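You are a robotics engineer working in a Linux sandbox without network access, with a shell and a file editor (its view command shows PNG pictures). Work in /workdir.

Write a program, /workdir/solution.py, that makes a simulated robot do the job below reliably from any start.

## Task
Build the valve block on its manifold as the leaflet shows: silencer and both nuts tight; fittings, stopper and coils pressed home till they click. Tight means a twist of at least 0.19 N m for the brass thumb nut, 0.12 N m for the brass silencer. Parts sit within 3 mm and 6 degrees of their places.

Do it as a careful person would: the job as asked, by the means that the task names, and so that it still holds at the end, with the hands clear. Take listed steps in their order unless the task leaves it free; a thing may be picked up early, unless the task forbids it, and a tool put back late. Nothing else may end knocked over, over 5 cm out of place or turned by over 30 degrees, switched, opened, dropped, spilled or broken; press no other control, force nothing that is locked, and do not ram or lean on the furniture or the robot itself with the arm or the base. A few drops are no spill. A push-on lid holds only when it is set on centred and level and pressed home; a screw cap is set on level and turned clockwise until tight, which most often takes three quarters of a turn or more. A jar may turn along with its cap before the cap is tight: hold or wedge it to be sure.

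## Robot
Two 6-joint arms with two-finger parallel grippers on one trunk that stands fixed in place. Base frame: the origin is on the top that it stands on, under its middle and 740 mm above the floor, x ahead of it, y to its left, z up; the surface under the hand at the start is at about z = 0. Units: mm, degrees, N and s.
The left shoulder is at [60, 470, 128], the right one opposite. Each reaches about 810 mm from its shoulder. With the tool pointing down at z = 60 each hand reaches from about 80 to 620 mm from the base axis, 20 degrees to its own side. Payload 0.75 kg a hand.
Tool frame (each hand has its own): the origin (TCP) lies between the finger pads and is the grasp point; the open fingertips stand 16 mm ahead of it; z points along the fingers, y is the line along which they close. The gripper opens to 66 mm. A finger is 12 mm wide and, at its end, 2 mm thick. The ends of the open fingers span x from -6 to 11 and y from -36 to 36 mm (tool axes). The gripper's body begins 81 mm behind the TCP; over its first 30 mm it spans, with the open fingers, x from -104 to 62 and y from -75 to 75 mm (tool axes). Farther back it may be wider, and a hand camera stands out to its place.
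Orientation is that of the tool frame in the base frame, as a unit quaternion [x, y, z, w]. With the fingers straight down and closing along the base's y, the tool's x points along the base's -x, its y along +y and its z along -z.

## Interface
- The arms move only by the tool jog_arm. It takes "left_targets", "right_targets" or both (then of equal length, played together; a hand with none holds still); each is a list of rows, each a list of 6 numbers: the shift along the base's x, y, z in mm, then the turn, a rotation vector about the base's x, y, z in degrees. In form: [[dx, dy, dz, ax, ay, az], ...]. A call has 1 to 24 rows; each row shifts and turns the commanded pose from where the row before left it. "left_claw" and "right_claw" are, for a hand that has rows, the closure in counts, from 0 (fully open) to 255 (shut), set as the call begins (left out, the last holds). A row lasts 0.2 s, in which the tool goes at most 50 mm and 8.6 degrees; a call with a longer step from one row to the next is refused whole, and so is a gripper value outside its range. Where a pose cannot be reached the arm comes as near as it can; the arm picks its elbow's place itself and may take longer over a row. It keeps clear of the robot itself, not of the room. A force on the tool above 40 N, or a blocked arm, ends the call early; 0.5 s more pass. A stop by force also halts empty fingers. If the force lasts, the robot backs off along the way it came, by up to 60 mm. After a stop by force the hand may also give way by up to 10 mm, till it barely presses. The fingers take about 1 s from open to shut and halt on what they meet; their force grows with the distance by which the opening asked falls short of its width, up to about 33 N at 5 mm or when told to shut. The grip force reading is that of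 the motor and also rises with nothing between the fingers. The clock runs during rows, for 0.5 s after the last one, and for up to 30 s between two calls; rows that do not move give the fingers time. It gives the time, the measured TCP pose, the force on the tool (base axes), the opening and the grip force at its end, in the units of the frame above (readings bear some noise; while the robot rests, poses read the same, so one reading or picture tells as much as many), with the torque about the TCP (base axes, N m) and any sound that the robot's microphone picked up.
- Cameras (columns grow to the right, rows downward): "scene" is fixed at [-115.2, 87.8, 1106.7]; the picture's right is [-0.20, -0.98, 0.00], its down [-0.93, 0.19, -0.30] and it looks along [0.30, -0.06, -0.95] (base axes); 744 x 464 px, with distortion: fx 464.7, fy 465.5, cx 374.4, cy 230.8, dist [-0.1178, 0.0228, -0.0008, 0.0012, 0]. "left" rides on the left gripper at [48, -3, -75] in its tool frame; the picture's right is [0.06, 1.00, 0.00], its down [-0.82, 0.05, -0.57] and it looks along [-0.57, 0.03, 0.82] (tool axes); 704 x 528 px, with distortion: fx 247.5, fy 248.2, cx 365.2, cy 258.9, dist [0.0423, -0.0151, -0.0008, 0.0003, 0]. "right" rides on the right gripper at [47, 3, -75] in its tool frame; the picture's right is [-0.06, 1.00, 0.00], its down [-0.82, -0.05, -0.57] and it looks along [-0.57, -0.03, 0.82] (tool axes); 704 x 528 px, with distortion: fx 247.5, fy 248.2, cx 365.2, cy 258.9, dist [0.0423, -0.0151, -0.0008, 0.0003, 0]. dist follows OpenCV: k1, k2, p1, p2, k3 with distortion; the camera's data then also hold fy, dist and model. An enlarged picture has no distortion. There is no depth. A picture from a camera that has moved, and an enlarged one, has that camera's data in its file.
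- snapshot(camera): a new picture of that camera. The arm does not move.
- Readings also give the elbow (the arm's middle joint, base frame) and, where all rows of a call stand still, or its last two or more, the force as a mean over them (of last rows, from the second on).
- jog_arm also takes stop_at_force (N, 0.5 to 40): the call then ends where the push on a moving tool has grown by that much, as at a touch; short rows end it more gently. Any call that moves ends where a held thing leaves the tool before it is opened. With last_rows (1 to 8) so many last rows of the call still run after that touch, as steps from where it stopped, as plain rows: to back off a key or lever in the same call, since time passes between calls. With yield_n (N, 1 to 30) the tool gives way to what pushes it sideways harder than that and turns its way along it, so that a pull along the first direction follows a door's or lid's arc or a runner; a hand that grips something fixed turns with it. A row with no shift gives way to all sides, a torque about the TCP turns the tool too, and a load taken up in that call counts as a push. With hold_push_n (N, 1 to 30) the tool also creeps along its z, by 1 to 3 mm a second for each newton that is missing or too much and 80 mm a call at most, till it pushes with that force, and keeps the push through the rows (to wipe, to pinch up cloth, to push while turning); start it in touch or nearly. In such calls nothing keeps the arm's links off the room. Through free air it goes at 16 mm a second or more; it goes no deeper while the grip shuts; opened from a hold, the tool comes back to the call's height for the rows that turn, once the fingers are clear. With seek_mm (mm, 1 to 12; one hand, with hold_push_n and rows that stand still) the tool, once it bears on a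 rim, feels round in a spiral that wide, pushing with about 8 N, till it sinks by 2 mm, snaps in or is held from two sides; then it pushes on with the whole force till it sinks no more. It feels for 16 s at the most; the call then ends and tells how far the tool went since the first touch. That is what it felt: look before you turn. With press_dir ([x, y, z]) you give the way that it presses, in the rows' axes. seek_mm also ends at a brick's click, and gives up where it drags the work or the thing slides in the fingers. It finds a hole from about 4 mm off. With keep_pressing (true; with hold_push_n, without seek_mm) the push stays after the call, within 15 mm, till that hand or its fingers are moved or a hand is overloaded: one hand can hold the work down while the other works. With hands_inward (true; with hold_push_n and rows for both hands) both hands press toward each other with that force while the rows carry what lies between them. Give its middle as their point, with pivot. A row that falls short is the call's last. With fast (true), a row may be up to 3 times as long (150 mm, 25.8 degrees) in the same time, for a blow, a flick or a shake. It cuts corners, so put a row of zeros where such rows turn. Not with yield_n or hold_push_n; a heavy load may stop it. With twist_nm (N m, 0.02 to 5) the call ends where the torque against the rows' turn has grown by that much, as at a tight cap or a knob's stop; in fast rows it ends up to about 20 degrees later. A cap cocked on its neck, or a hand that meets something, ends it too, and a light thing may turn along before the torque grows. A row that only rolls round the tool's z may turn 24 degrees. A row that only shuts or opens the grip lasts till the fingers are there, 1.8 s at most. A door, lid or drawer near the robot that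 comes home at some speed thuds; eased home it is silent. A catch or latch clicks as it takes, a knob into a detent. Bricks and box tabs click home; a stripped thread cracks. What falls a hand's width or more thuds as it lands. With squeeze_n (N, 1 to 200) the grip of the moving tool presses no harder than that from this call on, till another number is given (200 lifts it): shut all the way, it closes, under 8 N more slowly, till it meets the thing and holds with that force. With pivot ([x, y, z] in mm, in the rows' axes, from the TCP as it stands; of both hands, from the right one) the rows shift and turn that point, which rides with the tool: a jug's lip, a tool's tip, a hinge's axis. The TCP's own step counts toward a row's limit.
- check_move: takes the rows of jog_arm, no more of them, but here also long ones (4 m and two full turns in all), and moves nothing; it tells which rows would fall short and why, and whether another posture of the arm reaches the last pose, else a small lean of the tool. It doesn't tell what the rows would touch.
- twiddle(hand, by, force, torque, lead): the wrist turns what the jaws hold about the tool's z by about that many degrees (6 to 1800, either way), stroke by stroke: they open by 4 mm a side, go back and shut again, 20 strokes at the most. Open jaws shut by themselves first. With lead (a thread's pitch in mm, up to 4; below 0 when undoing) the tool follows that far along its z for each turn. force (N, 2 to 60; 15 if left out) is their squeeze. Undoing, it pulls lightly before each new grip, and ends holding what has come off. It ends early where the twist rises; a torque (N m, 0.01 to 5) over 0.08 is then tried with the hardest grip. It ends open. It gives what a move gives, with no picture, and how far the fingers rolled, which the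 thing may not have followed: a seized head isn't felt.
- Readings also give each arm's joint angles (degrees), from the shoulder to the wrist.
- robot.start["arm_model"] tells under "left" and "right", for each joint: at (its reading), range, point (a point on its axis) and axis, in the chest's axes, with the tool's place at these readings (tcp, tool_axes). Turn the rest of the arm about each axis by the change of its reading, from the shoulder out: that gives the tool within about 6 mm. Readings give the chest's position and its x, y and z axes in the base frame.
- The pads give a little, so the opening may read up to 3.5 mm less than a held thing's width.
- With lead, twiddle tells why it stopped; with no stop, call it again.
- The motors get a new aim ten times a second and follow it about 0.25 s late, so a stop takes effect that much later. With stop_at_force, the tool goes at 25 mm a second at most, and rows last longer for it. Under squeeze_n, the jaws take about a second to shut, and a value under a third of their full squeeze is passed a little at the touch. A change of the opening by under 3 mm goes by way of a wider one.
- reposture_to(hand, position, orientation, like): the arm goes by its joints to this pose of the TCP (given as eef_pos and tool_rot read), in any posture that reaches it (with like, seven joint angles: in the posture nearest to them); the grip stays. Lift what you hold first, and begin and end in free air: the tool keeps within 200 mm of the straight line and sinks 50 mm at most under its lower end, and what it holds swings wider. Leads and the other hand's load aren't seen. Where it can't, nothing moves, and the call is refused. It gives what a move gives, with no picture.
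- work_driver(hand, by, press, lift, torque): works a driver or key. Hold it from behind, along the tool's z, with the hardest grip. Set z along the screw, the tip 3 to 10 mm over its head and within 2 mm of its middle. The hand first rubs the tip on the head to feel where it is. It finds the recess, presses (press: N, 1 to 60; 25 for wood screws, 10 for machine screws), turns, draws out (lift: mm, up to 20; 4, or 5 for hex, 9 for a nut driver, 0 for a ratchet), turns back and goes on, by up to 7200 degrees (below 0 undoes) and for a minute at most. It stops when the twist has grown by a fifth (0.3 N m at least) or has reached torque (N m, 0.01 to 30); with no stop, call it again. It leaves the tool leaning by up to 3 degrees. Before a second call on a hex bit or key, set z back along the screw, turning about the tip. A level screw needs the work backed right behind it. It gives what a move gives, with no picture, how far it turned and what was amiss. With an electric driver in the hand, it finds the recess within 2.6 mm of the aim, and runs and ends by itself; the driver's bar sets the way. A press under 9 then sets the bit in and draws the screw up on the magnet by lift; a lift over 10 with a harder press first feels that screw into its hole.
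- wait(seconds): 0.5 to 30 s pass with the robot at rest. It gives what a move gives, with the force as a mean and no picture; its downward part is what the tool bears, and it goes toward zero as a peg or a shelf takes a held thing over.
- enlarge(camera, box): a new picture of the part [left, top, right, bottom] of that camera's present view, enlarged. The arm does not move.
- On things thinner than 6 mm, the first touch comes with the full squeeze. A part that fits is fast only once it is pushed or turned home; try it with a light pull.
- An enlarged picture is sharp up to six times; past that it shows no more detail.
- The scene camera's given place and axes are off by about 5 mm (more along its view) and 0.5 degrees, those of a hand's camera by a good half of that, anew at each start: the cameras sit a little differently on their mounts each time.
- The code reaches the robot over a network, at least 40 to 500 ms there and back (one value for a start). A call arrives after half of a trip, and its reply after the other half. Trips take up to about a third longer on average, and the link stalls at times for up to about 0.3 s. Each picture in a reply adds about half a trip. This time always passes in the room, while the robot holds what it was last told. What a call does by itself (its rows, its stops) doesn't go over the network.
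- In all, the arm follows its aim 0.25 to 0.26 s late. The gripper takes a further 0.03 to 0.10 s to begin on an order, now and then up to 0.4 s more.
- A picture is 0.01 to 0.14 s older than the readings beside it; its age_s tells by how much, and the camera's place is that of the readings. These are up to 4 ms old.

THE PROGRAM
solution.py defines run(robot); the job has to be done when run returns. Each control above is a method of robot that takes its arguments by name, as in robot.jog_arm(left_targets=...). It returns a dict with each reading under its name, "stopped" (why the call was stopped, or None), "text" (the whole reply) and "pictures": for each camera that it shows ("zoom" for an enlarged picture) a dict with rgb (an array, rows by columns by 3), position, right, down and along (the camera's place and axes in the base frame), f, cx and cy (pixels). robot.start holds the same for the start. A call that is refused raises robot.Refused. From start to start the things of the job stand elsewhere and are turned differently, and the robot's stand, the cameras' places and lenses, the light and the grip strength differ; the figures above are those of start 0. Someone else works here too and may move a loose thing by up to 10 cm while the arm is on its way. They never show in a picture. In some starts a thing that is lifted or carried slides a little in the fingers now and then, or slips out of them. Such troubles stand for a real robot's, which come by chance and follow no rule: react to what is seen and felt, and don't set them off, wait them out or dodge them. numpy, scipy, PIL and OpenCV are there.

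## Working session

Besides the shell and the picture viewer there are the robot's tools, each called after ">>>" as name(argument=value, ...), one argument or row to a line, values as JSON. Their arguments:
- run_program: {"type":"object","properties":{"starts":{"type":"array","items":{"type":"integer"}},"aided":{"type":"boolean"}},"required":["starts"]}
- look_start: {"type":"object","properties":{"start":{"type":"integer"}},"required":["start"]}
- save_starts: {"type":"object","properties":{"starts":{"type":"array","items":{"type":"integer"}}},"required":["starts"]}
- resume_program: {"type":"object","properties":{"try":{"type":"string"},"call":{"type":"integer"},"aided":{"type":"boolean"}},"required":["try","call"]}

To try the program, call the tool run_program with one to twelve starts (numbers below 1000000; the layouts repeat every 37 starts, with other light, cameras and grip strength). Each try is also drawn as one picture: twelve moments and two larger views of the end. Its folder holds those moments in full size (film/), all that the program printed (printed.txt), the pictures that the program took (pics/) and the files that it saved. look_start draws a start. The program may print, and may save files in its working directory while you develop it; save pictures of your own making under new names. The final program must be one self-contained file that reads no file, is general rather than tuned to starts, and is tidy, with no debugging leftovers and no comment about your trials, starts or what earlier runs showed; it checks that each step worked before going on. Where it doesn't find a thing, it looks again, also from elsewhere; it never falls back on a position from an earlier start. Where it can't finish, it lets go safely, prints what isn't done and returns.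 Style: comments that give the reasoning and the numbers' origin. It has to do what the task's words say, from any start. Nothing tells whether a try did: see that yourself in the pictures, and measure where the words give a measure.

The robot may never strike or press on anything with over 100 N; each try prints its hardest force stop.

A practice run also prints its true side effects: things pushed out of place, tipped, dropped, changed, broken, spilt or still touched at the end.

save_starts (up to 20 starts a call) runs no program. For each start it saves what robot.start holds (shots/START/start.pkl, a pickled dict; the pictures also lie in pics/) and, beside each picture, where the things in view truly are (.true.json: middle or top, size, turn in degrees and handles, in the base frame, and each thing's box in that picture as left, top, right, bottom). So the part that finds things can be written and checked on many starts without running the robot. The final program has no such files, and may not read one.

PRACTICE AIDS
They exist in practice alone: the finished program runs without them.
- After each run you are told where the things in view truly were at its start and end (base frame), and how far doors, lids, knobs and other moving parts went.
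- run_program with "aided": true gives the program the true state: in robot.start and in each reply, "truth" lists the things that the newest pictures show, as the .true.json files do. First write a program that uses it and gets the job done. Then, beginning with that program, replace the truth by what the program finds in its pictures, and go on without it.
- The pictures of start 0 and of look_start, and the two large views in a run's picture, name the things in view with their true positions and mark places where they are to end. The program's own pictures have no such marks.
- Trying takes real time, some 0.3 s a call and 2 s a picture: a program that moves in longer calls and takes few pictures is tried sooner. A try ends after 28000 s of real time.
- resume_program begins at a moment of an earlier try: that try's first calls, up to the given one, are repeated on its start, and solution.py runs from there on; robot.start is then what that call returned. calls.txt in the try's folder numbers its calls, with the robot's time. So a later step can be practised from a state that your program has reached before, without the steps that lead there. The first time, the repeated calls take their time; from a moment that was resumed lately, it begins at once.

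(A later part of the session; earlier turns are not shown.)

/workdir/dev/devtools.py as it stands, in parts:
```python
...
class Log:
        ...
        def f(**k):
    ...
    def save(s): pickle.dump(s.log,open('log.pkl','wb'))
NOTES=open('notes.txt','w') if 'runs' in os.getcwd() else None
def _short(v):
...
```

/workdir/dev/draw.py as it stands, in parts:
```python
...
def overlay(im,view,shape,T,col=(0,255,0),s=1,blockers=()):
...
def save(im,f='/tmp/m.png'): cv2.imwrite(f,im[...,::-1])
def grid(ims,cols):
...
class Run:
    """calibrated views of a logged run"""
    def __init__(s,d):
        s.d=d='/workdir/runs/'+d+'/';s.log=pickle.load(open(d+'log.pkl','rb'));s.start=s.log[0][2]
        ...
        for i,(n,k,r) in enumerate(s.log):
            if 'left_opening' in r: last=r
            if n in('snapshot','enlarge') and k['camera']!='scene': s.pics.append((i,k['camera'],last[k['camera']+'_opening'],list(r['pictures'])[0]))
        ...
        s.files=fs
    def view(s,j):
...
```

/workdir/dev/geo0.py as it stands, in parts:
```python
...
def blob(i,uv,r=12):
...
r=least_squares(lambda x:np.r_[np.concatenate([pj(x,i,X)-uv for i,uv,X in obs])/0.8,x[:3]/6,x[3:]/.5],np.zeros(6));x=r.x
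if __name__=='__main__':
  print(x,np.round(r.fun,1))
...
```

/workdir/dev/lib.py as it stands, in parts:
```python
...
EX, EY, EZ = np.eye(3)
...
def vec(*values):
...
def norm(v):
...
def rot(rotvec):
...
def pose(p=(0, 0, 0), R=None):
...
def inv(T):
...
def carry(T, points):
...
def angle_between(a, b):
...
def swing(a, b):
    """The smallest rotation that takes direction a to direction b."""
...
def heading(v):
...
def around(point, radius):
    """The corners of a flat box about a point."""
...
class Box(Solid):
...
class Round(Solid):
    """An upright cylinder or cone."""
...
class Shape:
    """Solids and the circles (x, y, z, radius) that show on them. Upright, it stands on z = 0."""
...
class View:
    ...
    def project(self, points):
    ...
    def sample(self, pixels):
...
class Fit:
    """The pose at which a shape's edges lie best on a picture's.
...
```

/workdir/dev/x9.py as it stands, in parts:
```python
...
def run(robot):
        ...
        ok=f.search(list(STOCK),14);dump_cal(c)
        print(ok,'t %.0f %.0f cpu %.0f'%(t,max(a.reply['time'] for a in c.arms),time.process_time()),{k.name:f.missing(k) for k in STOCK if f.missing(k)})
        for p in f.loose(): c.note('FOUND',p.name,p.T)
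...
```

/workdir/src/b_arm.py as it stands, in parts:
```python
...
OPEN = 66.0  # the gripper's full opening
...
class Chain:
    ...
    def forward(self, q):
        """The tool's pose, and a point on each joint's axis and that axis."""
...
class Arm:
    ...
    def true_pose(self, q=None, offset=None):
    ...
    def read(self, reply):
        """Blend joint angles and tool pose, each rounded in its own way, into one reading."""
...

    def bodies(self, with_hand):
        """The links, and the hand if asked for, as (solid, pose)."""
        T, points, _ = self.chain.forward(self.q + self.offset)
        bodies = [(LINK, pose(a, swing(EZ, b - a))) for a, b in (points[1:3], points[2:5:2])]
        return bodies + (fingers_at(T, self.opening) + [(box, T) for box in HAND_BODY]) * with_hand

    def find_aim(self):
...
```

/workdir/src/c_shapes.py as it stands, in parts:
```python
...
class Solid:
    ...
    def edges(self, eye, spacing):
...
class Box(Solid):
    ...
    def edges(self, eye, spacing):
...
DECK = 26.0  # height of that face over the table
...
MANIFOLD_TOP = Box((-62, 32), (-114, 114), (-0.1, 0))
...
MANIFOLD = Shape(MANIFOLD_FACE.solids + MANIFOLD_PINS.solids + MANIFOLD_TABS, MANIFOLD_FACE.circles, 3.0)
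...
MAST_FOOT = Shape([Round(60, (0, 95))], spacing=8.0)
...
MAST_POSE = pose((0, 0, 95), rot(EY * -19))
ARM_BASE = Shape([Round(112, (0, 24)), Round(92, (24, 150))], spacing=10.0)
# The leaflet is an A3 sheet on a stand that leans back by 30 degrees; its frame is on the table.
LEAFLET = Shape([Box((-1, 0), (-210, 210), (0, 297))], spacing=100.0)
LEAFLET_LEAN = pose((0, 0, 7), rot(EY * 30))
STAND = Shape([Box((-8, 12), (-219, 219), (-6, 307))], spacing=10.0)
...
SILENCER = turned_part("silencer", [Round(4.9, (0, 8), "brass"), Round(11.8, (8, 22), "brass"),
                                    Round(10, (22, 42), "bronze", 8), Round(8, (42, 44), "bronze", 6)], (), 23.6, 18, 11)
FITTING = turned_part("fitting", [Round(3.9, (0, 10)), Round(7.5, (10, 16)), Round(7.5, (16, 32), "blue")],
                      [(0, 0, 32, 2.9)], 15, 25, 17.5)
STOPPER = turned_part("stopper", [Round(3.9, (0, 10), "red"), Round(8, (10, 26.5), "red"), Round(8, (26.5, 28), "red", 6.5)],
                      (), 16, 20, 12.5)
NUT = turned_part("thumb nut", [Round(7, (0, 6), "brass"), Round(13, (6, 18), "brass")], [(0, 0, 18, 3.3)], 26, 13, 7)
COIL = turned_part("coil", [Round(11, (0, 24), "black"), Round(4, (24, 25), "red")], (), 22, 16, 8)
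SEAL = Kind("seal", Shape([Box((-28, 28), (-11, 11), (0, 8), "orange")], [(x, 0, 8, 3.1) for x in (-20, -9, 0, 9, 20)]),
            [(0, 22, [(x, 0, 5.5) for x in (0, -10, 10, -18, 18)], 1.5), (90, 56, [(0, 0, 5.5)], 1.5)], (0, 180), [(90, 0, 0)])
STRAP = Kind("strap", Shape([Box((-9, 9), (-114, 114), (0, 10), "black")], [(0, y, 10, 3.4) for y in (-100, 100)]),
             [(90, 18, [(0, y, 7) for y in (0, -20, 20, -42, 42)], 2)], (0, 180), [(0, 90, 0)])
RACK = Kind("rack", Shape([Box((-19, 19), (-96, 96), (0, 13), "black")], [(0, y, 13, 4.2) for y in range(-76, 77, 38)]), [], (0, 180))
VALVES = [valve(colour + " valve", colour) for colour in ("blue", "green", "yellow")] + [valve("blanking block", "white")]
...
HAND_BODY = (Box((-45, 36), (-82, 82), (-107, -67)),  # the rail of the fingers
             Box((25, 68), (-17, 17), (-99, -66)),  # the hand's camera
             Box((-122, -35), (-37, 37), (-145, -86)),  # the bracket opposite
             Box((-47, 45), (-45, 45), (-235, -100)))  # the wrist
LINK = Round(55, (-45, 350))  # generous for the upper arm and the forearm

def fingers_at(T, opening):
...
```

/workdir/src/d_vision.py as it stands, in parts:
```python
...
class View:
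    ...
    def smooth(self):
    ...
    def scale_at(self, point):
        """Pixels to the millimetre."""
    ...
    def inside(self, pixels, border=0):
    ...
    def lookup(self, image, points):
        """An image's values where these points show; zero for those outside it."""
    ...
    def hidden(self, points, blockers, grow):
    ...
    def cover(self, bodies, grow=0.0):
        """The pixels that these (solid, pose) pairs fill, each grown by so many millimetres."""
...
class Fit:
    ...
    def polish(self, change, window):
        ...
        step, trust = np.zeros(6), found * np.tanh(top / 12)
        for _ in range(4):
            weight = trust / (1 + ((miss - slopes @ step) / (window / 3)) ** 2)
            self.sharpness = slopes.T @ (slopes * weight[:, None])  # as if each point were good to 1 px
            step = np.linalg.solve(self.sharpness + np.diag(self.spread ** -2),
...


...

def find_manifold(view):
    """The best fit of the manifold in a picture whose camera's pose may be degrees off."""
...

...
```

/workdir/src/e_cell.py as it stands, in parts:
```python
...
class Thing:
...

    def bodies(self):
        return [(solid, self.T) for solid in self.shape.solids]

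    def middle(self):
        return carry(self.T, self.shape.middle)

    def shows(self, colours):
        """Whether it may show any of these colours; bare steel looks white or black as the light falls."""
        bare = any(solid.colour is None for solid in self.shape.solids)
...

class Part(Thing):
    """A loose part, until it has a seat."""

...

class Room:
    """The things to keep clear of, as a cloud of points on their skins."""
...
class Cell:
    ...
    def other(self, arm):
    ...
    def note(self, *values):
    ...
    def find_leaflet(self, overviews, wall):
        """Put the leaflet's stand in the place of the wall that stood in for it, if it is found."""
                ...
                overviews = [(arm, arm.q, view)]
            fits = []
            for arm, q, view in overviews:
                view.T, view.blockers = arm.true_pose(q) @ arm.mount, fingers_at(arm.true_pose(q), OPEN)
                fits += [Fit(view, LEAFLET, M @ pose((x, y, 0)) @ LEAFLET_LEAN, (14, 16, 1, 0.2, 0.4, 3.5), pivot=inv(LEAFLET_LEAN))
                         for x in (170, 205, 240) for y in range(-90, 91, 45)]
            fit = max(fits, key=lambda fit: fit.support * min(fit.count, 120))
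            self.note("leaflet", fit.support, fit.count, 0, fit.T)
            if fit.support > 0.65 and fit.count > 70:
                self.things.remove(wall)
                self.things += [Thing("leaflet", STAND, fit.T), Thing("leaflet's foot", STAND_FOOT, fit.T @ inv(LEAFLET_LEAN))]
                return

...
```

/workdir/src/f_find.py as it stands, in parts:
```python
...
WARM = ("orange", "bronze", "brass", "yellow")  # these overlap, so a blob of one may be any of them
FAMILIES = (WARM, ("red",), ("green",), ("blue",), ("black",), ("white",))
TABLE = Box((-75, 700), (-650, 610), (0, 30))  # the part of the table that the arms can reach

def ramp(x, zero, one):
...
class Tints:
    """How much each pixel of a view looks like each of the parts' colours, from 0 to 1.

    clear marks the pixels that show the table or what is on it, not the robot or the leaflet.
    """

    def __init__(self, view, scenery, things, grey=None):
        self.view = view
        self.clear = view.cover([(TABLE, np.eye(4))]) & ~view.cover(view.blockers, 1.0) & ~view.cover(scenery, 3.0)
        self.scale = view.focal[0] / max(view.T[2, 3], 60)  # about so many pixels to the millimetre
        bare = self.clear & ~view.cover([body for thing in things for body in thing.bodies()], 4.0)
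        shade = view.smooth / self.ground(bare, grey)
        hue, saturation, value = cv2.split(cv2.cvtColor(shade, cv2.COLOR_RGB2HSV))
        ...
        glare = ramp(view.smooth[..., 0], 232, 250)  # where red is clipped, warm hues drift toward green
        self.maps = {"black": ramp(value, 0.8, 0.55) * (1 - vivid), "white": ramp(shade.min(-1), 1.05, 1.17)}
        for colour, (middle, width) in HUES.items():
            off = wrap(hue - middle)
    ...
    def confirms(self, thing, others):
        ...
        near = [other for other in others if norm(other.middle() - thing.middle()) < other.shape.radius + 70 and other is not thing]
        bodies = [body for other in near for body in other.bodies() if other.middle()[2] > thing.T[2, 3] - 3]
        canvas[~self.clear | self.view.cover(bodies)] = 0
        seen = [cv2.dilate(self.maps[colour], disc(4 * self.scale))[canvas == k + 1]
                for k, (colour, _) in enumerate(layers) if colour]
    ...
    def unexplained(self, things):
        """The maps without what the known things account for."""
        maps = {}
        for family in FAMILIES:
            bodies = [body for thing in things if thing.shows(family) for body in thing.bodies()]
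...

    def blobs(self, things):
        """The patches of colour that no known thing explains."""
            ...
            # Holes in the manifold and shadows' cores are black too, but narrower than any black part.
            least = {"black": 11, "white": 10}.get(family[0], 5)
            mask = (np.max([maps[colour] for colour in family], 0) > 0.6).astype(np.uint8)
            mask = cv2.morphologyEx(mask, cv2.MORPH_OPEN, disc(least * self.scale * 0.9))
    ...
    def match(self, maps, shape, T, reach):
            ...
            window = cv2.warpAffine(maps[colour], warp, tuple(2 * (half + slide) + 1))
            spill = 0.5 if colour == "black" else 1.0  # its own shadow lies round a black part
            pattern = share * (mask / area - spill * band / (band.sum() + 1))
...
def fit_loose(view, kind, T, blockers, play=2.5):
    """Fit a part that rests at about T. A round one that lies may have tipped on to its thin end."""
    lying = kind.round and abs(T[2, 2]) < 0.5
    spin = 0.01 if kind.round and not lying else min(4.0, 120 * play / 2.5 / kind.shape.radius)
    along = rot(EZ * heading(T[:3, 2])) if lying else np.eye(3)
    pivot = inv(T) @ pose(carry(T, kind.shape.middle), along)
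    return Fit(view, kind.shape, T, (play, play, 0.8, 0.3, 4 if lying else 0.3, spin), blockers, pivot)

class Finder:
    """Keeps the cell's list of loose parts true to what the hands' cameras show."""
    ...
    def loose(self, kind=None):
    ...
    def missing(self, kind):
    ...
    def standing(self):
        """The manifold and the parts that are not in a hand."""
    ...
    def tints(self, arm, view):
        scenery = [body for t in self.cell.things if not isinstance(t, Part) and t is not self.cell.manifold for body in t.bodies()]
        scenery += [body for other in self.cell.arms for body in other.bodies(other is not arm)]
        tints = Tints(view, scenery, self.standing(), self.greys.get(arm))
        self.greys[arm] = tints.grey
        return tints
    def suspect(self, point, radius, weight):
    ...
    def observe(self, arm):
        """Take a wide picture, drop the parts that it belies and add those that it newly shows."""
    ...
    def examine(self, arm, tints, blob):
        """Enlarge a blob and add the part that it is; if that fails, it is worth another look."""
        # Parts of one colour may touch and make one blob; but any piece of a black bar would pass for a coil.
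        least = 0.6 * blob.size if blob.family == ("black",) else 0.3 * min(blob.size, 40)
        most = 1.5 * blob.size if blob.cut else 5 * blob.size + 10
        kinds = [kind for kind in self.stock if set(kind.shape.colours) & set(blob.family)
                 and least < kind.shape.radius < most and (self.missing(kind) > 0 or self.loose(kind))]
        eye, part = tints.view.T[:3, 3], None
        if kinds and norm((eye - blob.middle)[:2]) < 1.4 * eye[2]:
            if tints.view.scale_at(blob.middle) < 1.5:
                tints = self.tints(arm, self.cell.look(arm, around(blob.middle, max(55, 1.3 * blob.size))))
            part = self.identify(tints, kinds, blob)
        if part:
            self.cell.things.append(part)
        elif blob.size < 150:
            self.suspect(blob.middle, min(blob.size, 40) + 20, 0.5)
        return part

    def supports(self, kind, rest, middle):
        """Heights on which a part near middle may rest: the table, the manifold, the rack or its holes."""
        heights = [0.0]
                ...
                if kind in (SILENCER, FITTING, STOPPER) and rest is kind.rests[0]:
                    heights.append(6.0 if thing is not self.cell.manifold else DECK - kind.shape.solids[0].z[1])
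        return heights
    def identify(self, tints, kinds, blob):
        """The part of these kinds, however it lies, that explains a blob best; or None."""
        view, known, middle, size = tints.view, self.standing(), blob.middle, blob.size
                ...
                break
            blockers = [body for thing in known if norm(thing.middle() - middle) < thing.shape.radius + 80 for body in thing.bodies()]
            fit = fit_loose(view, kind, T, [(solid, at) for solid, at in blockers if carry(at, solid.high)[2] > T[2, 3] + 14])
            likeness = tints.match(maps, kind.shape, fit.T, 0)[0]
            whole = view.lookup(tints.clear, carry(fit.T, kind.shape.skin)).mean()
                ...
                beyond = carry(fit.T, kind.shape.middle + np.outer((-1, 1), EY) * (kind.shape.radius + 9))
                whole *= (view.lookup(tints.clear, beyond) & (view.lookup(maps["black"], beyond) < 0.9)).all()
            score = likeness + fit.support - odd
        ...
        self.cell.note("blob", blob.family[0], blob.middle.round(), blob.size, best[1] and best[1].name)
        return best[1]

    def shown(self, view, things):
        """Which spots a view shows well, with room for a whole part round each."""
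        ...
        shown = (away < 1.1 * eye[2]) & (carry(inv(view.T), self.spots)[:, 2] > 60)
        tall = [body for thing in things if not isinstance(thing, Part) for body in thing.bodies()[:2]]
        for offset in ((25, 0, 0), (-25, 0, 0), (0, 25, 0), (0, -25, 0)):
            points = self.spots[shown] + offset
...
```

View /tmp/m.png

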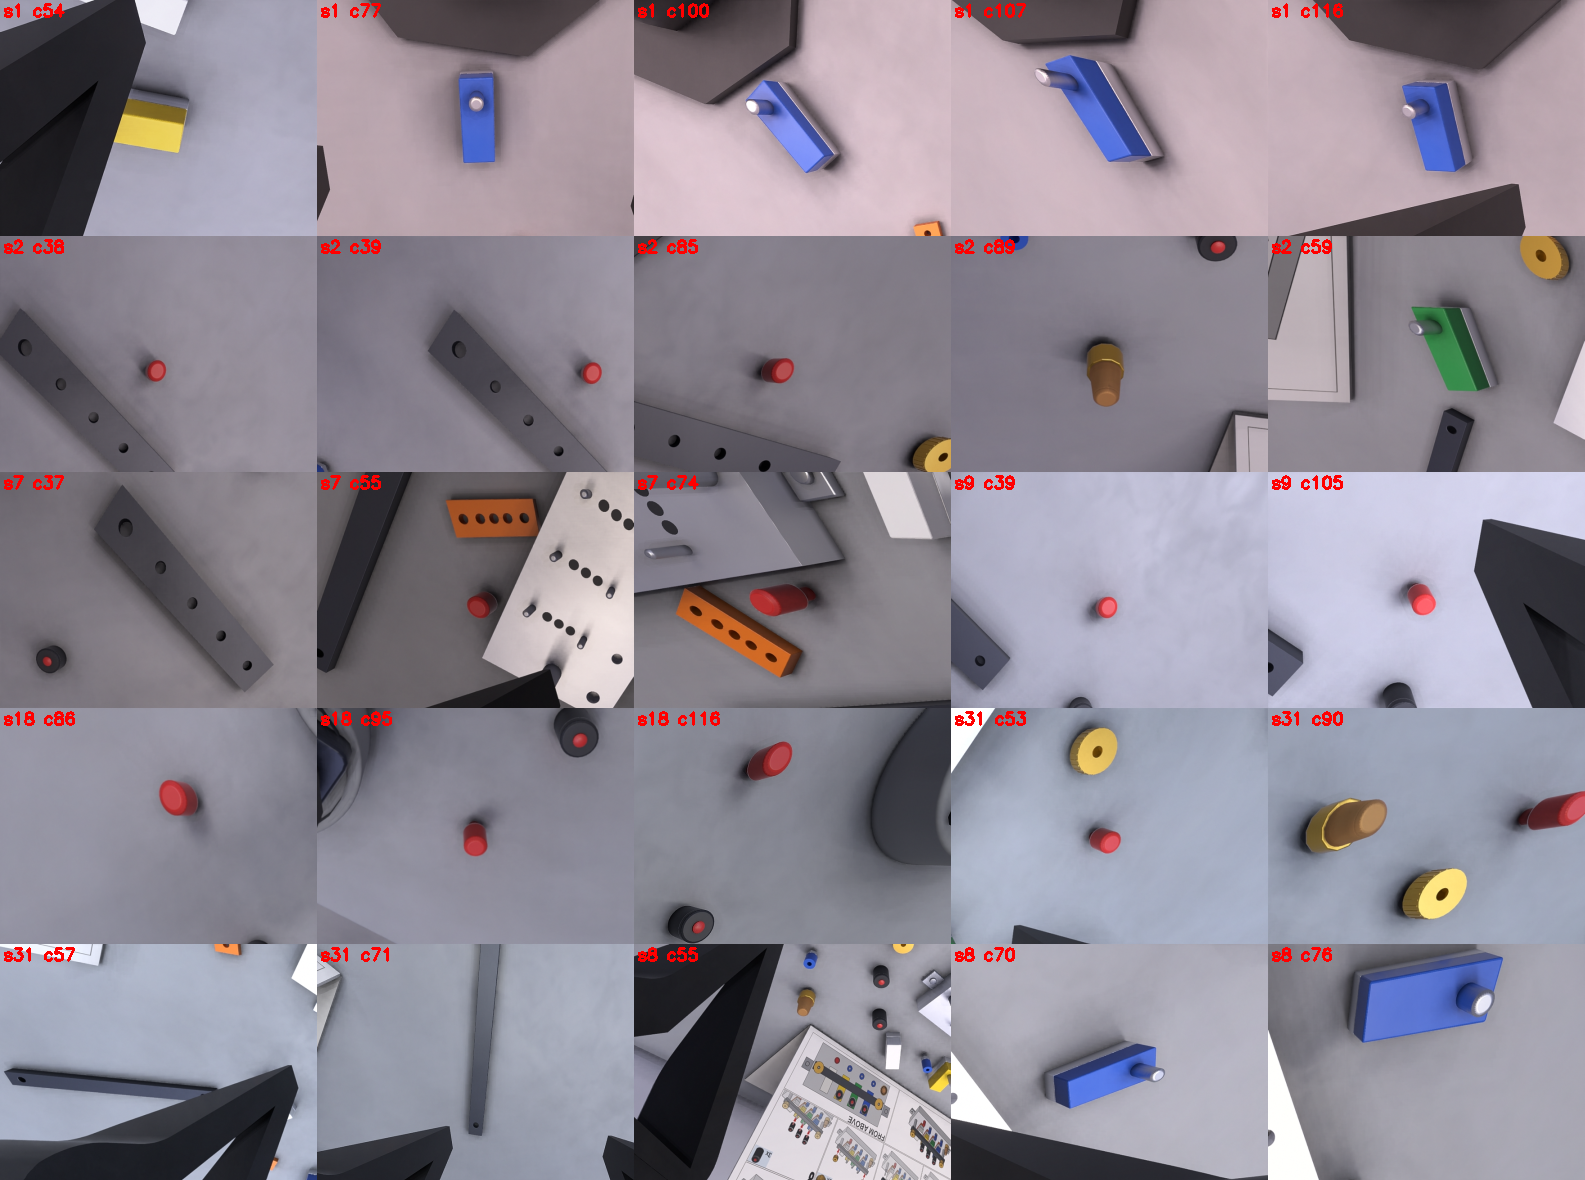

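```bash
cd /workdir/dev && cat > e26.py <<'EOF'
from draw import *
def V(r,c):
    R=Run(r);return R,R.view(max(j for j,p in enumerate(R.pics) if p[0]<=c))
S=[('016_start2',38,(171,-282.7)),('016_start2',85,(170.5,-283)),('016_start18',86,(18,-128)),('016_start18',95,(17.4,-128.3)),('016_start31',53,(77.7,-130)),('016_start31',90,(77.7,-130)),('016_start7',74,(326,62)),('016_start18',116,(17.4,-128.3))]
vs=[(V(r,c)[1],p) for r,c,p in S]
res=[]
for r,h,ch in itertools.product((6.5,7,7.5,8),(26,28,30),(1,1.5,2)):
    sh=Shape([Round(3.9,(0,10)),Round(r,(10,h-ch)),Round(r,(h-ch,h),None,r-ch)])
    res.append((np.mean([Fit(v,sh,pose((*p,0)),(2.5,2.5,.5,.2,.2,.01)).support for v,p in vs]),r,h,ch))
print(sorted(res)[::-1][:6]);_,r,h,ch=max(res);sh=Shape([Round(3.9,(0,10)),Round(r,(10,h-ch)),Round(r,(h-ch,h),None,r-ch)]);ims=[]
for v,p in vs[2:]:
    F=Fit(v,sh,pose((*p,0)),(2.5,2.5,.5,.2,.2,.01));im=cv2.resize(v.rgb,None,fx=2,fy=2);overlay(im,v,sh,F.T,s=2);u,w=(v.project(carry(F.T,sh.middle))*2).astype(int);ims.append(cv2.getRectSubPix(im,(300,300),(int(u),int(w))))
vs=[(V(r,c)[1],p,y) for r,c,p,y in (('016_start7',37,(189,-297),0),('016_start2',38,(231,-297),0),('016_start18',106,(238,-292),10),('016_start31',39,(249,-416),4))];res=[]
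for w,l,h in itertools.product((17,18,19,20),(92,94,96,98),(12,14,16)):
    sh=Shape([Box((-w,w),(-l,l),(0,h))],[(0,y,h,4.2) for y in range(-76,77,38)])
    res.append((np.mean([Fit(v,sh,pose((*p,0),rot(EZ*y)),(2.5,3,.5,.2,.2,2)).support for v,p,y in vs]),w,l,h))
print(sorted(res)[::-1][:6])
# the arm base from above
for r,c in (('016_start1',98),('016_start1',106),('016_start1',115)):
    R=Run(r);j=max(j for j,p in enumerate(R.pics) if p[0]<=c and p[3]!='zoom');v=R.view(j);sh=R.A['left'].chain.shoulder
    x,y=np.meshgrid(np.arange(-150,150.),np.arange(-150,150.),indexing='ij');im=v.sample(v.project(np.stack([x+sh[0],y+sh[1],x*0+10],-1))).astype(np.uint8).copy()
    for rr in (60,80,100,120): cv2.circle(im,(150,150),rr,(255,0,0),1)
    ims.append(im)
save(grid(ims,5))
EOF
python3 e26.py
```

```text
[(np.float64(0.632160787507677), 7.5, 28, 2), (np.float64(0.6311501205160226), 7.5, 28, 1.5), (np.float64(0.6058820546124805), 7.5, 26, 1.5), (np.float64(0.585885060501588), 7.5, 26, 2), (np.float64(0.5756363073820685), 7.5, 26, 1), (np.float64(0.5694005816447207), 7.5, 28, 1)]
[(np.float64(0.5769696334363368), 18, 94, 16), (np.float64(0.5463782939948324), 18, 94, 14), (np.float64(0.5445017514372197), 19, 96, 12), (np.float64(0.5337726052105584), 18, 98, 16), (np.float64(0.5307185828920357), 18, 98, 14), (np.float64(0.5287923582260573), 18, 96, 16)]
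```

View /tmp/m.png

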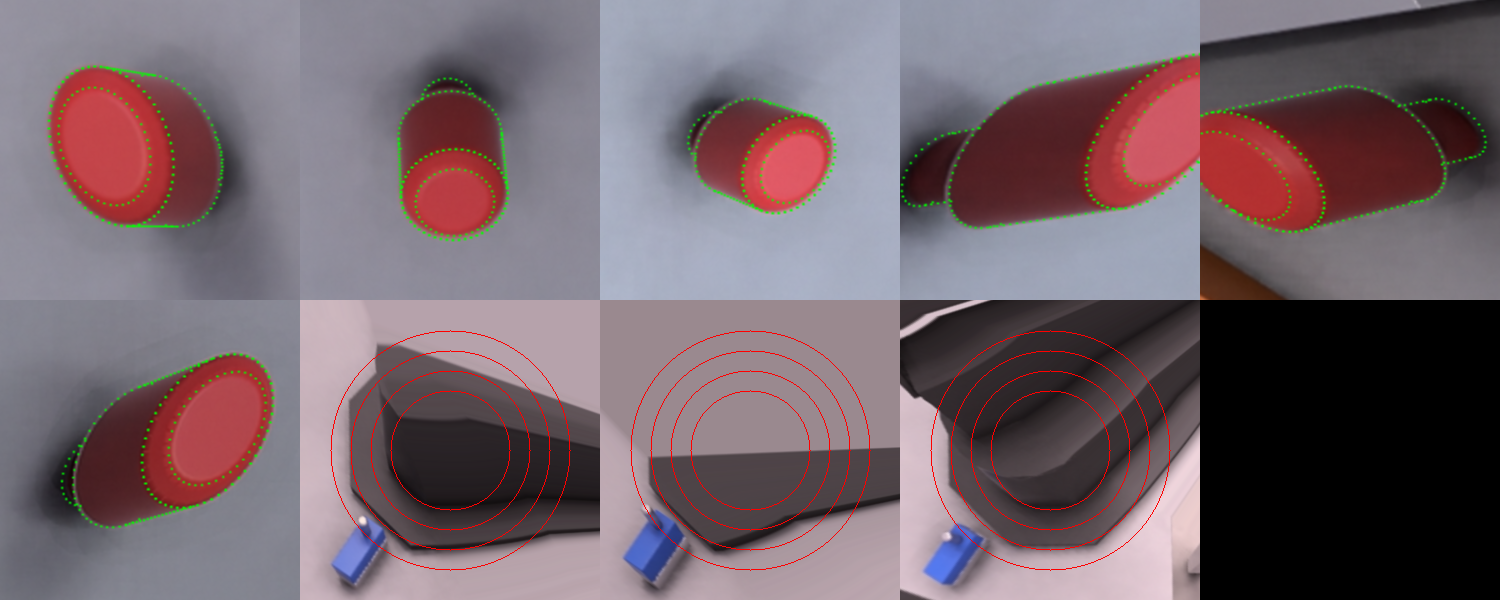

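```bash
cd /workdir && python3 - <<'EOF'
p='/workdir/src/c_shapes.py';s=open(p).read()
s=s.replace('''[Round(3.9, (0, 10), "red"), Round(8, (10, 26.5), "red"), Round(8, (26.5, 28), "red", 6.5)],
                      (), 16, 20, 12.5)''','''[Round(3.9, (0, 10), "red"), Round(7.5, (10, 26), "red"), Round(7.5, (26, 28), "red", 5.7)],
                      (), 15, 19, 12)''')
s=s.replace('Shape([Round(112, (0, 24)), Round(92, (24, 150))], spacing=10.0)','Shape([Round(106, (0, 12)), Round(80, (12, 160))], spacing=8.0)')
s=s.replace('''Shape([Box((-19, 19), (-96, 96), (0, 13), "black")], [(0, y, 13, 4.2) for y in range(-76, 77, 38)])''','''Shape([Box((-18, 18), (-94, 94), (0, 16), "dark")], [(0, y, 16, 4.2) for y in range(-76, 77, 38)])''')
s=s.replace('Box((-9, 9), (-114, 114), (0, 10), "black")','Box((-9, 9), (-114, 114), (0, 10), "dark")')
s=s.replace('LINK = Round(55, (-45, 350))  # generous for the upper arm and the forearm','LINK = Round(50, (-40, 340))  # generous for the upper arm and the forearm')
open(p,'w').write(s)
p='/workdir/src/b_arm.py';s=open(p).read()
s=s.replace('''    def bodies(self, with_hand):
        """The links, and the hand if asked for, as (solid, pose)."""
        T, points, _ = self.chain.forward(self.q + self.offset)
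        bodies = [(LINK, pose(a, swing(EZ, b - a))) for a, b in (points[1:3], points[2:5:2])]
        return bodies + (fingers_at(T, self.opening) + [(box, T) for box in HAND_BODY]) * with_hand
''','''    def bodies(self):
        """The upper arm, the forearm and the hand, as (solid, pose)."""
        T, points, _ = self.chain.forward(self.q + self.offset)
        links = [(LINK, pose(a, swing(EZ, b - a))) for a, b in (points[1:3], points[2:5:2])]
        return links + fingers_at(T, self.opening) + [(box, T) for box in HAND_BODY]
''')
open(p,'w').write(s)
p='/workdir/src/e_cell.py';s=open(p).read()
a=s.index('\n    def shows(self, colours)');b=s.index('\nclass Part')
s=s[:a]+'\n'+s[b:]
s=s.replace('''            fits = []
            for arm, q, view in overviews:
                view.T, view.blockers = arm.true_pose(q) @ arm.mount, fingers_at(arm.true_pose(q), OPEN)
                fits += [Fit(view, LEAFLET, M @ pose((x, y, 0)) @ LEAFLET_LEAN, (14, 16, 1, 0.2, 0.4, 3.5), pivot=inv(LEAFLET_LEAN))
                         for x in (170, 205, 240) for y in range(-90, 91, 45)]
            fit = max(fits, key=lambda fit: fit.support * min(fit.count, 120))
            self.note("leaflet", fit.support, fit.count, 0, fit.T)
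            if fit.support > 0.65 and fit.count > 70:
''','''            for arm, q, view in overviews:
                view.T, view.blockers = arm.true_pose(q) @ arm.mount, fingers_at(arm.true_pose(q), OPEN)
            views, foot = [view for _, _, view in overviews], inv(LEAFLET_LEAN)
            fits = [Fit(view, LEAFLET, M @ pose((x, y, 0)) @ LEAFLET_LEAN, (12, 12, 1, 0.2, 0.4, 3.5), pivot=foot)
                    for view in views for x in (170, 205, 240) for y in range(-105, 106, 30)]
            # The lines printed on it can pass for its rim in one view, but the paper must end at the rim.
            fit = max(fits, key=lambda fit: fit.support + np.mean([paper_ends(view, fit.T) for view in views]))
            self.note("leaflet", fit.support, fit.count, [round(paper_ends(view, fit.T), 2) for view in views], fit.T)
            if fit.support > 0.75 and fit.count > 70:
''')
open(p,'w').write(s)
p='/workdir/src/d_vision.py';s=open(p).read()
s+='''

def paper_ends(view, T):
    """The share of a leaflet's visible rim at which it is brighter 4 mm inside than 4 mm outside."""
    points, directions = LEAFLET.edges(vec(-500, 0, 150), 8.0)
    inward = np.cross(directions, EX)
    inward *= np.sign(((LEAFLET.middle - points) * inward).sum(1))[:, None]
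    seen = view.inside(view.project(carry(T, points)), 4) & ~view.hidden(carry(T, points), view.blockers, 2.0)
    inner, outer = (view.lookup(view.smooth.mean(-1), carry(T, points + inward * way)) for way in (4, -4))
    return (inner > 1.04 * outer)[seen].sum() / max(seen.sum(), 40)
'''
open(p,'w').write(s)

p='/workdir/src/f_find.py';s=open(p).read()
s=s.replace('''FAMILIES = (WARM, ("red",), ("green",), ("blue",), ("black",), ("white",))
''','''# The flat tops of strap and rack are black, but with a sheen they are only a little darker than the table.
GREYS = ("black", "dark", "white")
FAMILIES = (WARM, ("red",), ("green",), ("blue",), ("black",), ("dark",), ("white",))
''')
s=s.replace('''    clear marks the pixels that show the table or what is on it, not the robot or the leaflet.
    """

    def __init__(self, view, scenery, things, grey=None):
        self.view = view
        self.clear = view.cover([(TABLE, np.eye(4))]) & ~view.cover(view.blockers, 1.0) & ~view.cover(scenery, 3.0)
        self.scale = view.focal[0] / max(view.T[2, 3], 60)  # about so many pixels to the millimetre
        bare = self.clear & ~view.cover([body for thing in things for body in thing.bodies()], 4.0)
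''','''    clear marks the pixels that may show the table or what is on it: not the fingers, the leaflet or
    the mast. robot marks those that may show the robot's other parts, which have no colour.
    """

    def __init__(self, view, screens, robot, things, grey=None):
        self.view = view
        self.clear = view.cover([(TABLE, np.eye(4))]) & ~view.cover(view.blockers, 1.0) & ~view.cover(screens, 1.0)
        self.robot = view.cover(robot, 3.0)
        self.scale = view.focal[0] / max(view.T[2, 3], 60)  # about so many pixels to the millimetre
        bare = self.clear & ~self.robot & ~view.cover(bodies_of(things), 4.0)
''')
s=s.replace('''        self.maps = {"black": ramp(value, 0.8, 0.55) * (1 - vivid), "white": ramp(shade.min(-1), 1.05, 1.17)}
''','''        self.maps = {"black": ramp(value, 0.8, 0.55) * (1 - vivid), "dark": ramp(value, 0.94, 0.78) * (1 - vivid),
                     "white": ramp(shade.min(-1), 1.05, 1.17)}
        self.maps = {colour: image * ~self.robot for colour, image in self.maps.items()}
''')
s=s.replace('''        for _ in range(4):
            weight = (bare * np.exp(-(abs(np.log(small / ground)).max(-1) / 0.2) ** 2)).astype(np.float32)[..., None]
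''','''        for near in (0.25, 0.18, 0.13, 0.1):
            weight = (bare * np.exp(-(abs(np.log(small / ground)).max(-1) / near) ** 2)).astype(np.float32)[..., None]
''')
s=s.replace('''        bodies = [body for other in near for body in other.bodies() if other.middle()[2] > thing.T[2, 3] - 3]
        canvas[~self.clear | self.view.cover(bodies)] = 0
''','''        canvas[~self.clear | self.robot | self.view.cover(bodies_of([t for t in near if t.middle()[2] > thing.T[2, 3] - 3]))] = 0
''')
a=s.index('        maps = {}\n        for family in FAMILIES:');b=s.index('    def blobs(')
s=s[:a]+'''        # Anything has shadows and highlights; but the manifold's top is lit, so a black part on it shows.
        parts = self.view.cover(bodies_of([thing for thing in things if thing.shape is not MANIFOLD]), 3.0)
        manifold = [thing for thing in things if thing.shape is MANIFOLD]
        free = ~parts & ~self.view.cover(bodies_of(manifold), 4.0)
        top = self.view.cover([(MANIFOLD_TOP, thing.T) for thing in manifold]) & ~parts
        maps = {"white": self.maps["white"] * free, "black": self.maps["black"] * (free | top),
                "dark": self.maps["dark"] * free + self.maps["black"] * top}
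        for family in FAMILIES[:4]:
            free = ~self.view.cover(bodies_of([thing for thing in things if set(thing.shape.colours) & set(family)]), 2.5)
            maps.update({colour: self.maps[colour] * free for colour in family})
        return maps

'''+s[b:]
s=s.replace('''            least = {"black": 11, "white": 10}.get(family[0], 5)
''','''            least = {"black": 14, "dark": 12, "white": 10}.get(family[0], 5)
''')
s=s.replace('''spill = 0.5 if colour == "black" else 1.0''','''spill = 0.5 if colour in ("black", "dark") else 1.0''')
s=s.replace('''        scenery = [body for t in self.cell.things if not isinstance(t, Part) and t is not self.cell.manifold for body in t.bodies()]
        scenery += [body for other in self.cell.arms for body in other.bodies(other is not arm)]
        tints = Tints(view, scenery, self.standing(), self.greys.get(arm))
''','''        fixed = [thing for thing in self.cell.things if not isinstance(thing, Part) and thing is not self.cell.manifold]
        robot = bodies_of([thing for thing in fixed if thing.shape in (ARM_BASE, MAST_FOOT)])
        screens = bodies_of([thing for thing in fixed if thing.shape not in (ARM_BASE, MAST_FOOT)])
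        tints = Tints(view, screens, robot + arm.bodies()[:1] + self.cell.other(arm).bodies(), self.standing(), self.greys.get(arm))
''')
a=s.index('        # Parts of one colour may touch');b=s.index('    def supports(')
s=s[:a]+'''        # Parts of one colour may touch and make one blob; but any piece of a black bar would pass for a coil.
        least = 0.6 * blob.size if blob.family[0] in GREYS else 0.3 * min(blob.size, 40)
        most = 2 * blob.size if blob.cut else 4 * blob.size + 5 * (blob.family == ("red",))
        kinds = [kind for kind in self.stock if set(kind.shape.colours) & set(blob.family)
                 and least < kind.shape.radius < most and (self.missing(kind) > 0 or self.loose(kind) and kind not in (STRAP, RACK))]
        eye, part = tints.view.T[:3, 3], None
        if kinds and norm((eye - blob.middle)[:2]) < 1.4 * eye[2]:
            if tints.view.scale_at(blob.middle) < 1.5:
                radius = max(55, 1.3 * blob.size, 2.3 * max(kind.shape.radius for kind in kinds) - blob.size)
                tints = self.tints(arm, self.cell.look(arm, around(blob.middle, radius)))
            part, hope = self.identify(tints, kinds, blob)
            if not part:
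                self.suspect(blob.middle, min(blob.size, 90) + 20, hope ** 4)
        if part:
            self.cell.things.append(part)
        return part

'''+s[b:]
s=s.replace('''heights.append(6.0 if thing is not self.cell.manifold else DECK - kind.shape.solids[0].z[1])''','''heights.append(heights[-1] - kind.shape.solids[0].z[1])''')
s=s.replace('''explains a blob best; or None."""''','''explains a blob best, or None; and its score."""''')
s=s.replace('''            blockers = [body for thing in known if norm(thing.middle() - middle) < thing.shape.radius + 80 for body in thing.bodies()]
            fit = fit_loose(view, kind, T, [(solid, at) for solid, at in blockers if carry(at, solid.high)[2] > T[2, 3] + 14])
''','''            near = bodies_of([thing for thing in known if norm(thing.middle() - middle) < thing.shape.radius + 80])
            fit = fit_loose(view, kind, T, [(solid, at) for solid, at in near if carry(at, solid.high)[2] > T[2, 3] + 17])
''')
s=s.replace('''(view.lookup(maps["black"], beyond) < 0.9)''','''(view.lookup(maps["black"], beyond) < 0.7)''')
s=s.replace('''        return best[1]

    def shown''','''        return best[1], best[0]

    def shown''')
s=s.replace('''    spin = 0.01 if''','''    length = play * max(1, kind.shape.radius / 40) if abs(T[2, 1]) < 0.5 else play  # a bar's ends are less sure
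    spin = 0.01 if''')
s=s.replace('''    along = rot(EZ * heading(T[:3, 2])) if lying else np.eye(3)
''','''    along = rot(EZ * heading(T[:3, 2])) if lying else rot(EZ * (heading(T[:3, 1]) - 90))
''')
s=s.replace('(play, play, 0.8, 0.3,','(play, length, 0.8, 0.3,')
s=s.replace('''        tall = [body for thing in things if not isinstance(thing, Part) for body in thing.bodies()[:2]]
''','''        tall = bodies_of([thing for thing in things if not isinstance(thing, Part) and thing.shape is not MANIFOLD])
''')
open(p,'w').write(s)
p='/workdir/src/e_cell.py';s=open(p).read()
s=s.replace('''class Room:''','''def bodies_of(things):
    return [(solid, thing.T) for thing in things for solid in thing.shape.solids]


class Room:''')
s=s.replace('''    def bodies(self):
        return [(solid, self.T) for solid in self.shape.solids]

''','')
open(p,'w').write(s)
EOF
grep -n "\.bodies()" src/*; python3 tools/build.py; cd dev; cat > replay.py <<'EOF'
# replay.py run [v]: run the finder again on a try's pictures
from draw import *
import sys,time
STOCK={SILENCER:1,FITTING:3,STOPPER:1,SEAL:4,STRAP:1,NUT:2,COIL:3,RACK:1,**{v:1 for v in VALVES}}
def short(v):
    if isinstance(v,np.ndarray) and v.shape==(4,4): return '@(%.0f %.0f %.0f h%.0f t%.0f)'%(*v[:3,3],heading(v[:3,0] if abs(v[2,2])>.7 else v[:3,2]),angle_between(v[:3,2],EZ))
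    return '%.2f'%v if isinstance(v,(float,np.floating)) else str(v)
def replay(name,verbose=False):
    R=Run(name);c=Cell(R);c.arms=[R.A['left'],R.A['right']];c.manifold=Thing('manifold',MANIFOLD,R.M);c.things.append(c.manifold)
    now=[0];c.note=lambda *a:print('  c%d'%now[0],*map(short,a)) if verbose or a[0]=='leaflet' else None
    first=int([l for l in open(R.d+'notes.txt') if 'leaflet' in l][-1].split()[0][1:]);ov=[]
    for h in ('left','right'):
        j=min(j for j,p in enumerate(R.pics) if p[1]==h);v=R.view(j);ov.append((R.A[h],R.A[h].q,v))
    w=Thing('w',STAND,np.eye(4));c.things.append(w);c.find_leaflet(ov,w);f=Finder(c,STOCK);t=time.process_time();n=0
    starts=[j for j,p in enumerate(R.pics) if p[0]>first and R.log[p[0]-1][0]=='jog_arm']+[len(R.pics)];done=None
    for j,e in zip(starts,starts[1:]):
        vs=[R.view(k) for k in range(j,e)];v=vs[0];a=R.A[v.hand];o=c.other(a);now[0]=R.pics[j][0]
        o.read([r for _,_,r in R.log[:now[0]] if 'left_opening' in r][-1]);z=[0]
        def look(arm,points=None):
            if points is None: return v
            z[0]+=1;m=points.mean(0);return max([w for w in vs if w is v or w.inside(w.project(m+(points-m)*.55)).all()],key=lambda w:w.focal[0])
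        c.look=look;old=set(f.loose());f.observe(a);n+=z[0]
        if old-set(f.loose()): print('  c%d lost'%now[0],[(p.name,short(p.T)) for p in old-set(f.loose())])
        if done is None and all(f.missing(k)<=0 for k in STOCK): done=starts.index(j)+1
    print(name,'views',len(starts)-1,'done',done,'zooms',n,'cpu %.0f'%(time.process_time()-t),{k.name:f.missing(k) for k in STOCK if f.missing(k)},
          'odd',[(p.name,short(p.T)) for p in f.loose() if p.T[2,2]<.9 or p.T[2,3]>3 or f.missing(p.kind)<0])
    return c,f,R
if __name__=='__main__':
    for n in sys.argv[1].split(','): replay(n,len(sys.argv)>2)
EOF
(python3 replay.py 016_start1,016_start2,016_start3,016_start4,016_start5,016_start6 > /tmp/a.txt 2>&1 &) ; python3 replay.py 016_start7,016_start8,016_start9,016_start18,016_start26,016_start31 2>&1; sleep 8; cat /tmp/a.txt
```

```text
src/f_find.py:205:        tints = Tints(view, screens, robot + arm.bodies()[:1] + self.cell.other(arm).bodies(), self.standing(), self.greys.get(arm))
  c0 leaflet 1.00 96 [np.float64(0.91), np.float64(1.0)] @(471 47 9 h2 t30)
016_start7 views 14 done 12 zooms 40 cpu 20 {} odd []
  c0 leaflet 1.00 89 [np.float64(1.0), np.float64(1.0)] @(496 43 9 h-1 t30)
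016_start8 views 8 done 8 zooms 44 cpu 19 {'coil': -1} odd [('coil', '@(216 -329 11 h1 t88)'), ('coil', '@(350 -155 -1 h-0 t0)'), ('coil', '@(406 -102 -1 h-0 t0)'), ('coil', '@(230 125 -1 h0 t0)')]
  c0 leaflet 1.00 98 [np.float64(1.0), np.float64(1.0)] @(560 -76 9 h-0 t30)
  c65 lost [('coil', '@(347 267 10 h155 t88)')]
016_start9 views 14 done 12 zooms 65 cpu 28 {} odd []
  c0 leaflet 1.00 95 [np.float64(1.0), np.float64(1.0)] @(504 22 9 h1 t30)
  c100 lost [('thumb nut', '@(357 -351 -0 h0 t0)')]
016_start18 views 14 done 5 zooms 35 cpu 17 {} odd [('silencer', '@(207 -257 16 h170 t101)')]
  c0 leaflet 1.00 89 [np.float64(1.0), np.float64(1.0)] @(490 34 8 h2 t30)
016_start26 views 9 done 7 zooms 37 cpu 19 {} odd [('silencer', '@(189 -124 14 h175 t99)')]
  c0 leaflet 1.00 81 [np.float64(0.98), np.float64(1.0)] @(457 -107 10 h-2 t29)
016_start31 views 14 done 7 zooms 54 cpu 24 {} odd [('fitting', '@(287 -385 8 h-6 t92)')]
  c0 leaflet 1.00 96 [np.float64(1.0), np.float64(1.0)] @(503 -70 9 h5 t30)
016_start1 views 14 done 6 zooms 44 cpu 21 {'coil': -1} odd [('coil', '@(159 -321 -0 h0 t0)'), ('coil', '@(112 -322 -0 h0 t0)'), ('coil', '@(396 -94 -1 h-0 t0)'), ('coil', '@(424 318 14 h90 t104)')]
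  c0 leaflet 1.00 93 [np.float64(1.0), np.float64(1.0)] @(511 -28 7 h4 t30)
016_start2 views 14 done 6 zooms 37 cpu 19 {} odd [('yellow valve', '@(312 278 28 h96 t91)')]
  c0 leaflet 1.00 104 [np.float64(1.0), np.float64(1.0)] @(509 -36 9 h0 t30)
016_start3 views 5 done 5 zooms 42 cpu 19 {} odd [('stopper', '@(222 -183 7 h180 t90)')]
  c0 leaflet 1.00 91 [np.float64(1.0), np.float64(1.0)] @(496 -74 8 h-1 t30)
016_start4 views 10 done 8 zooms 34 cpu 17 {} odd []
  c0 leaflet 1.00 110 [np.float64(1.0), np.float64(1.0)] @(556 -162 7 h5 t30)
016_start5 views 8 done 7 zooms 36 cpu 17 {} odd []
  c0 leaflet 1.00 115 [np.float64(1.0), np.float64(1.0)] @(515 12 9 h3 t30)
016_start6 views 9 done 5 zooms 26 cpu 14 {} odd []
```

```bash
cd /workdir/dev && python3 replay.py 016_start8,016_start1,016_start2,016_start9 v > /tmp/a.txt 2>&1 & cd /workdir/dev && python3 replay.py 016_start18,016_start26,016_start31,016_start3 v > /tmp/b.txt 2>&1; wait; python3 - <<'EOF'
import re
for f in ('/tmp/a.txt','/tmp/b.txt'):
    tries=[]
    for l in open(f):
        if ' try ' in l: tries.append(l)
        elif ' blob ' in l:
            if 'None' not in l:
                b=max(tries,key=lambda t:sum(map(float,re.findall(r'-?\d\.\d\d',t)[:2])));v=list(map(float,re.findall(r'-?\d\.\d\d',b)[:2]))
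                if not b.strip().endswith(('t0)','t1)')) or v[0]<.68 or v[1]<.56: print(b.strip())
            tries=[]
        elif 'views' in l: print(l[:12])
EOF
python3 pic.py .6 4 016_start18:100 016_start1:61 016_start2:65 016_start8:38
```

```text
c36   try coil 0.61 0.57 1.00 False @(216 -329 11 h1 t88)
c36   try yellow valve 0.84 0.50 1.00 False @(420 65 -2 h-163 t0)
016_start8 v
c58   try coil 0.67 0.59 1.00 True @(424 318 14 h90 t104)
c68   try blanking block 0.61 0.60 1.00 False @(254 74 -2 h10 t1)
016_start1 v
c51   try blanking block 0.95 0.49 1.00 False @(100 273 -1 h165 t0)
c63   try yellow valve 0.88 0.51 1.00 False @(312 278 28 h96 t91)
016_start2 v
c60   try coil 0.73 0.53 1.00 False @(347 267 10 h155 t88)
016_start9 v
c36   try silencer 0.94 0.71 1.00 False @(207 -257 16 h170 t101)
c69   try blue valve 0.84 0.46 1.00 False @(460 266 -3 h27 t0)
016_start18 
c36   try coil 0.55 0.62 1.00 False @(360 -82 -0 h-0 t0)
c51   try silencer 0.93 0.63 1.00 False @(189 -124 14 h175 t99)
c51   try blue valve 0.85 0.55 1.00 False @(276 208 -2 h113 t1)
016_start26 
c37   try fitting 0.96 0.72 1.00 False @(287 -385 8 h-6 t92)
c50   try yellow valve 0.80 0.49 1.00 False @(30 243 -3 h101 t0)
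c60   try blanking block 0.90 0.52 1.00 False @(274 164 12 h-124 t90)
016_start31 
c37   try stopper 0.95 0.62 1.00 False @(222 -183 7 h180 t90)
c63   try blanking block 0.93 0.32 1.00 True @(253 108 28 h120 t90)
c86   try blue valve 0.89 0.53 1.00 False @(209 266 -2 h136 t1)
016_start3 v
```

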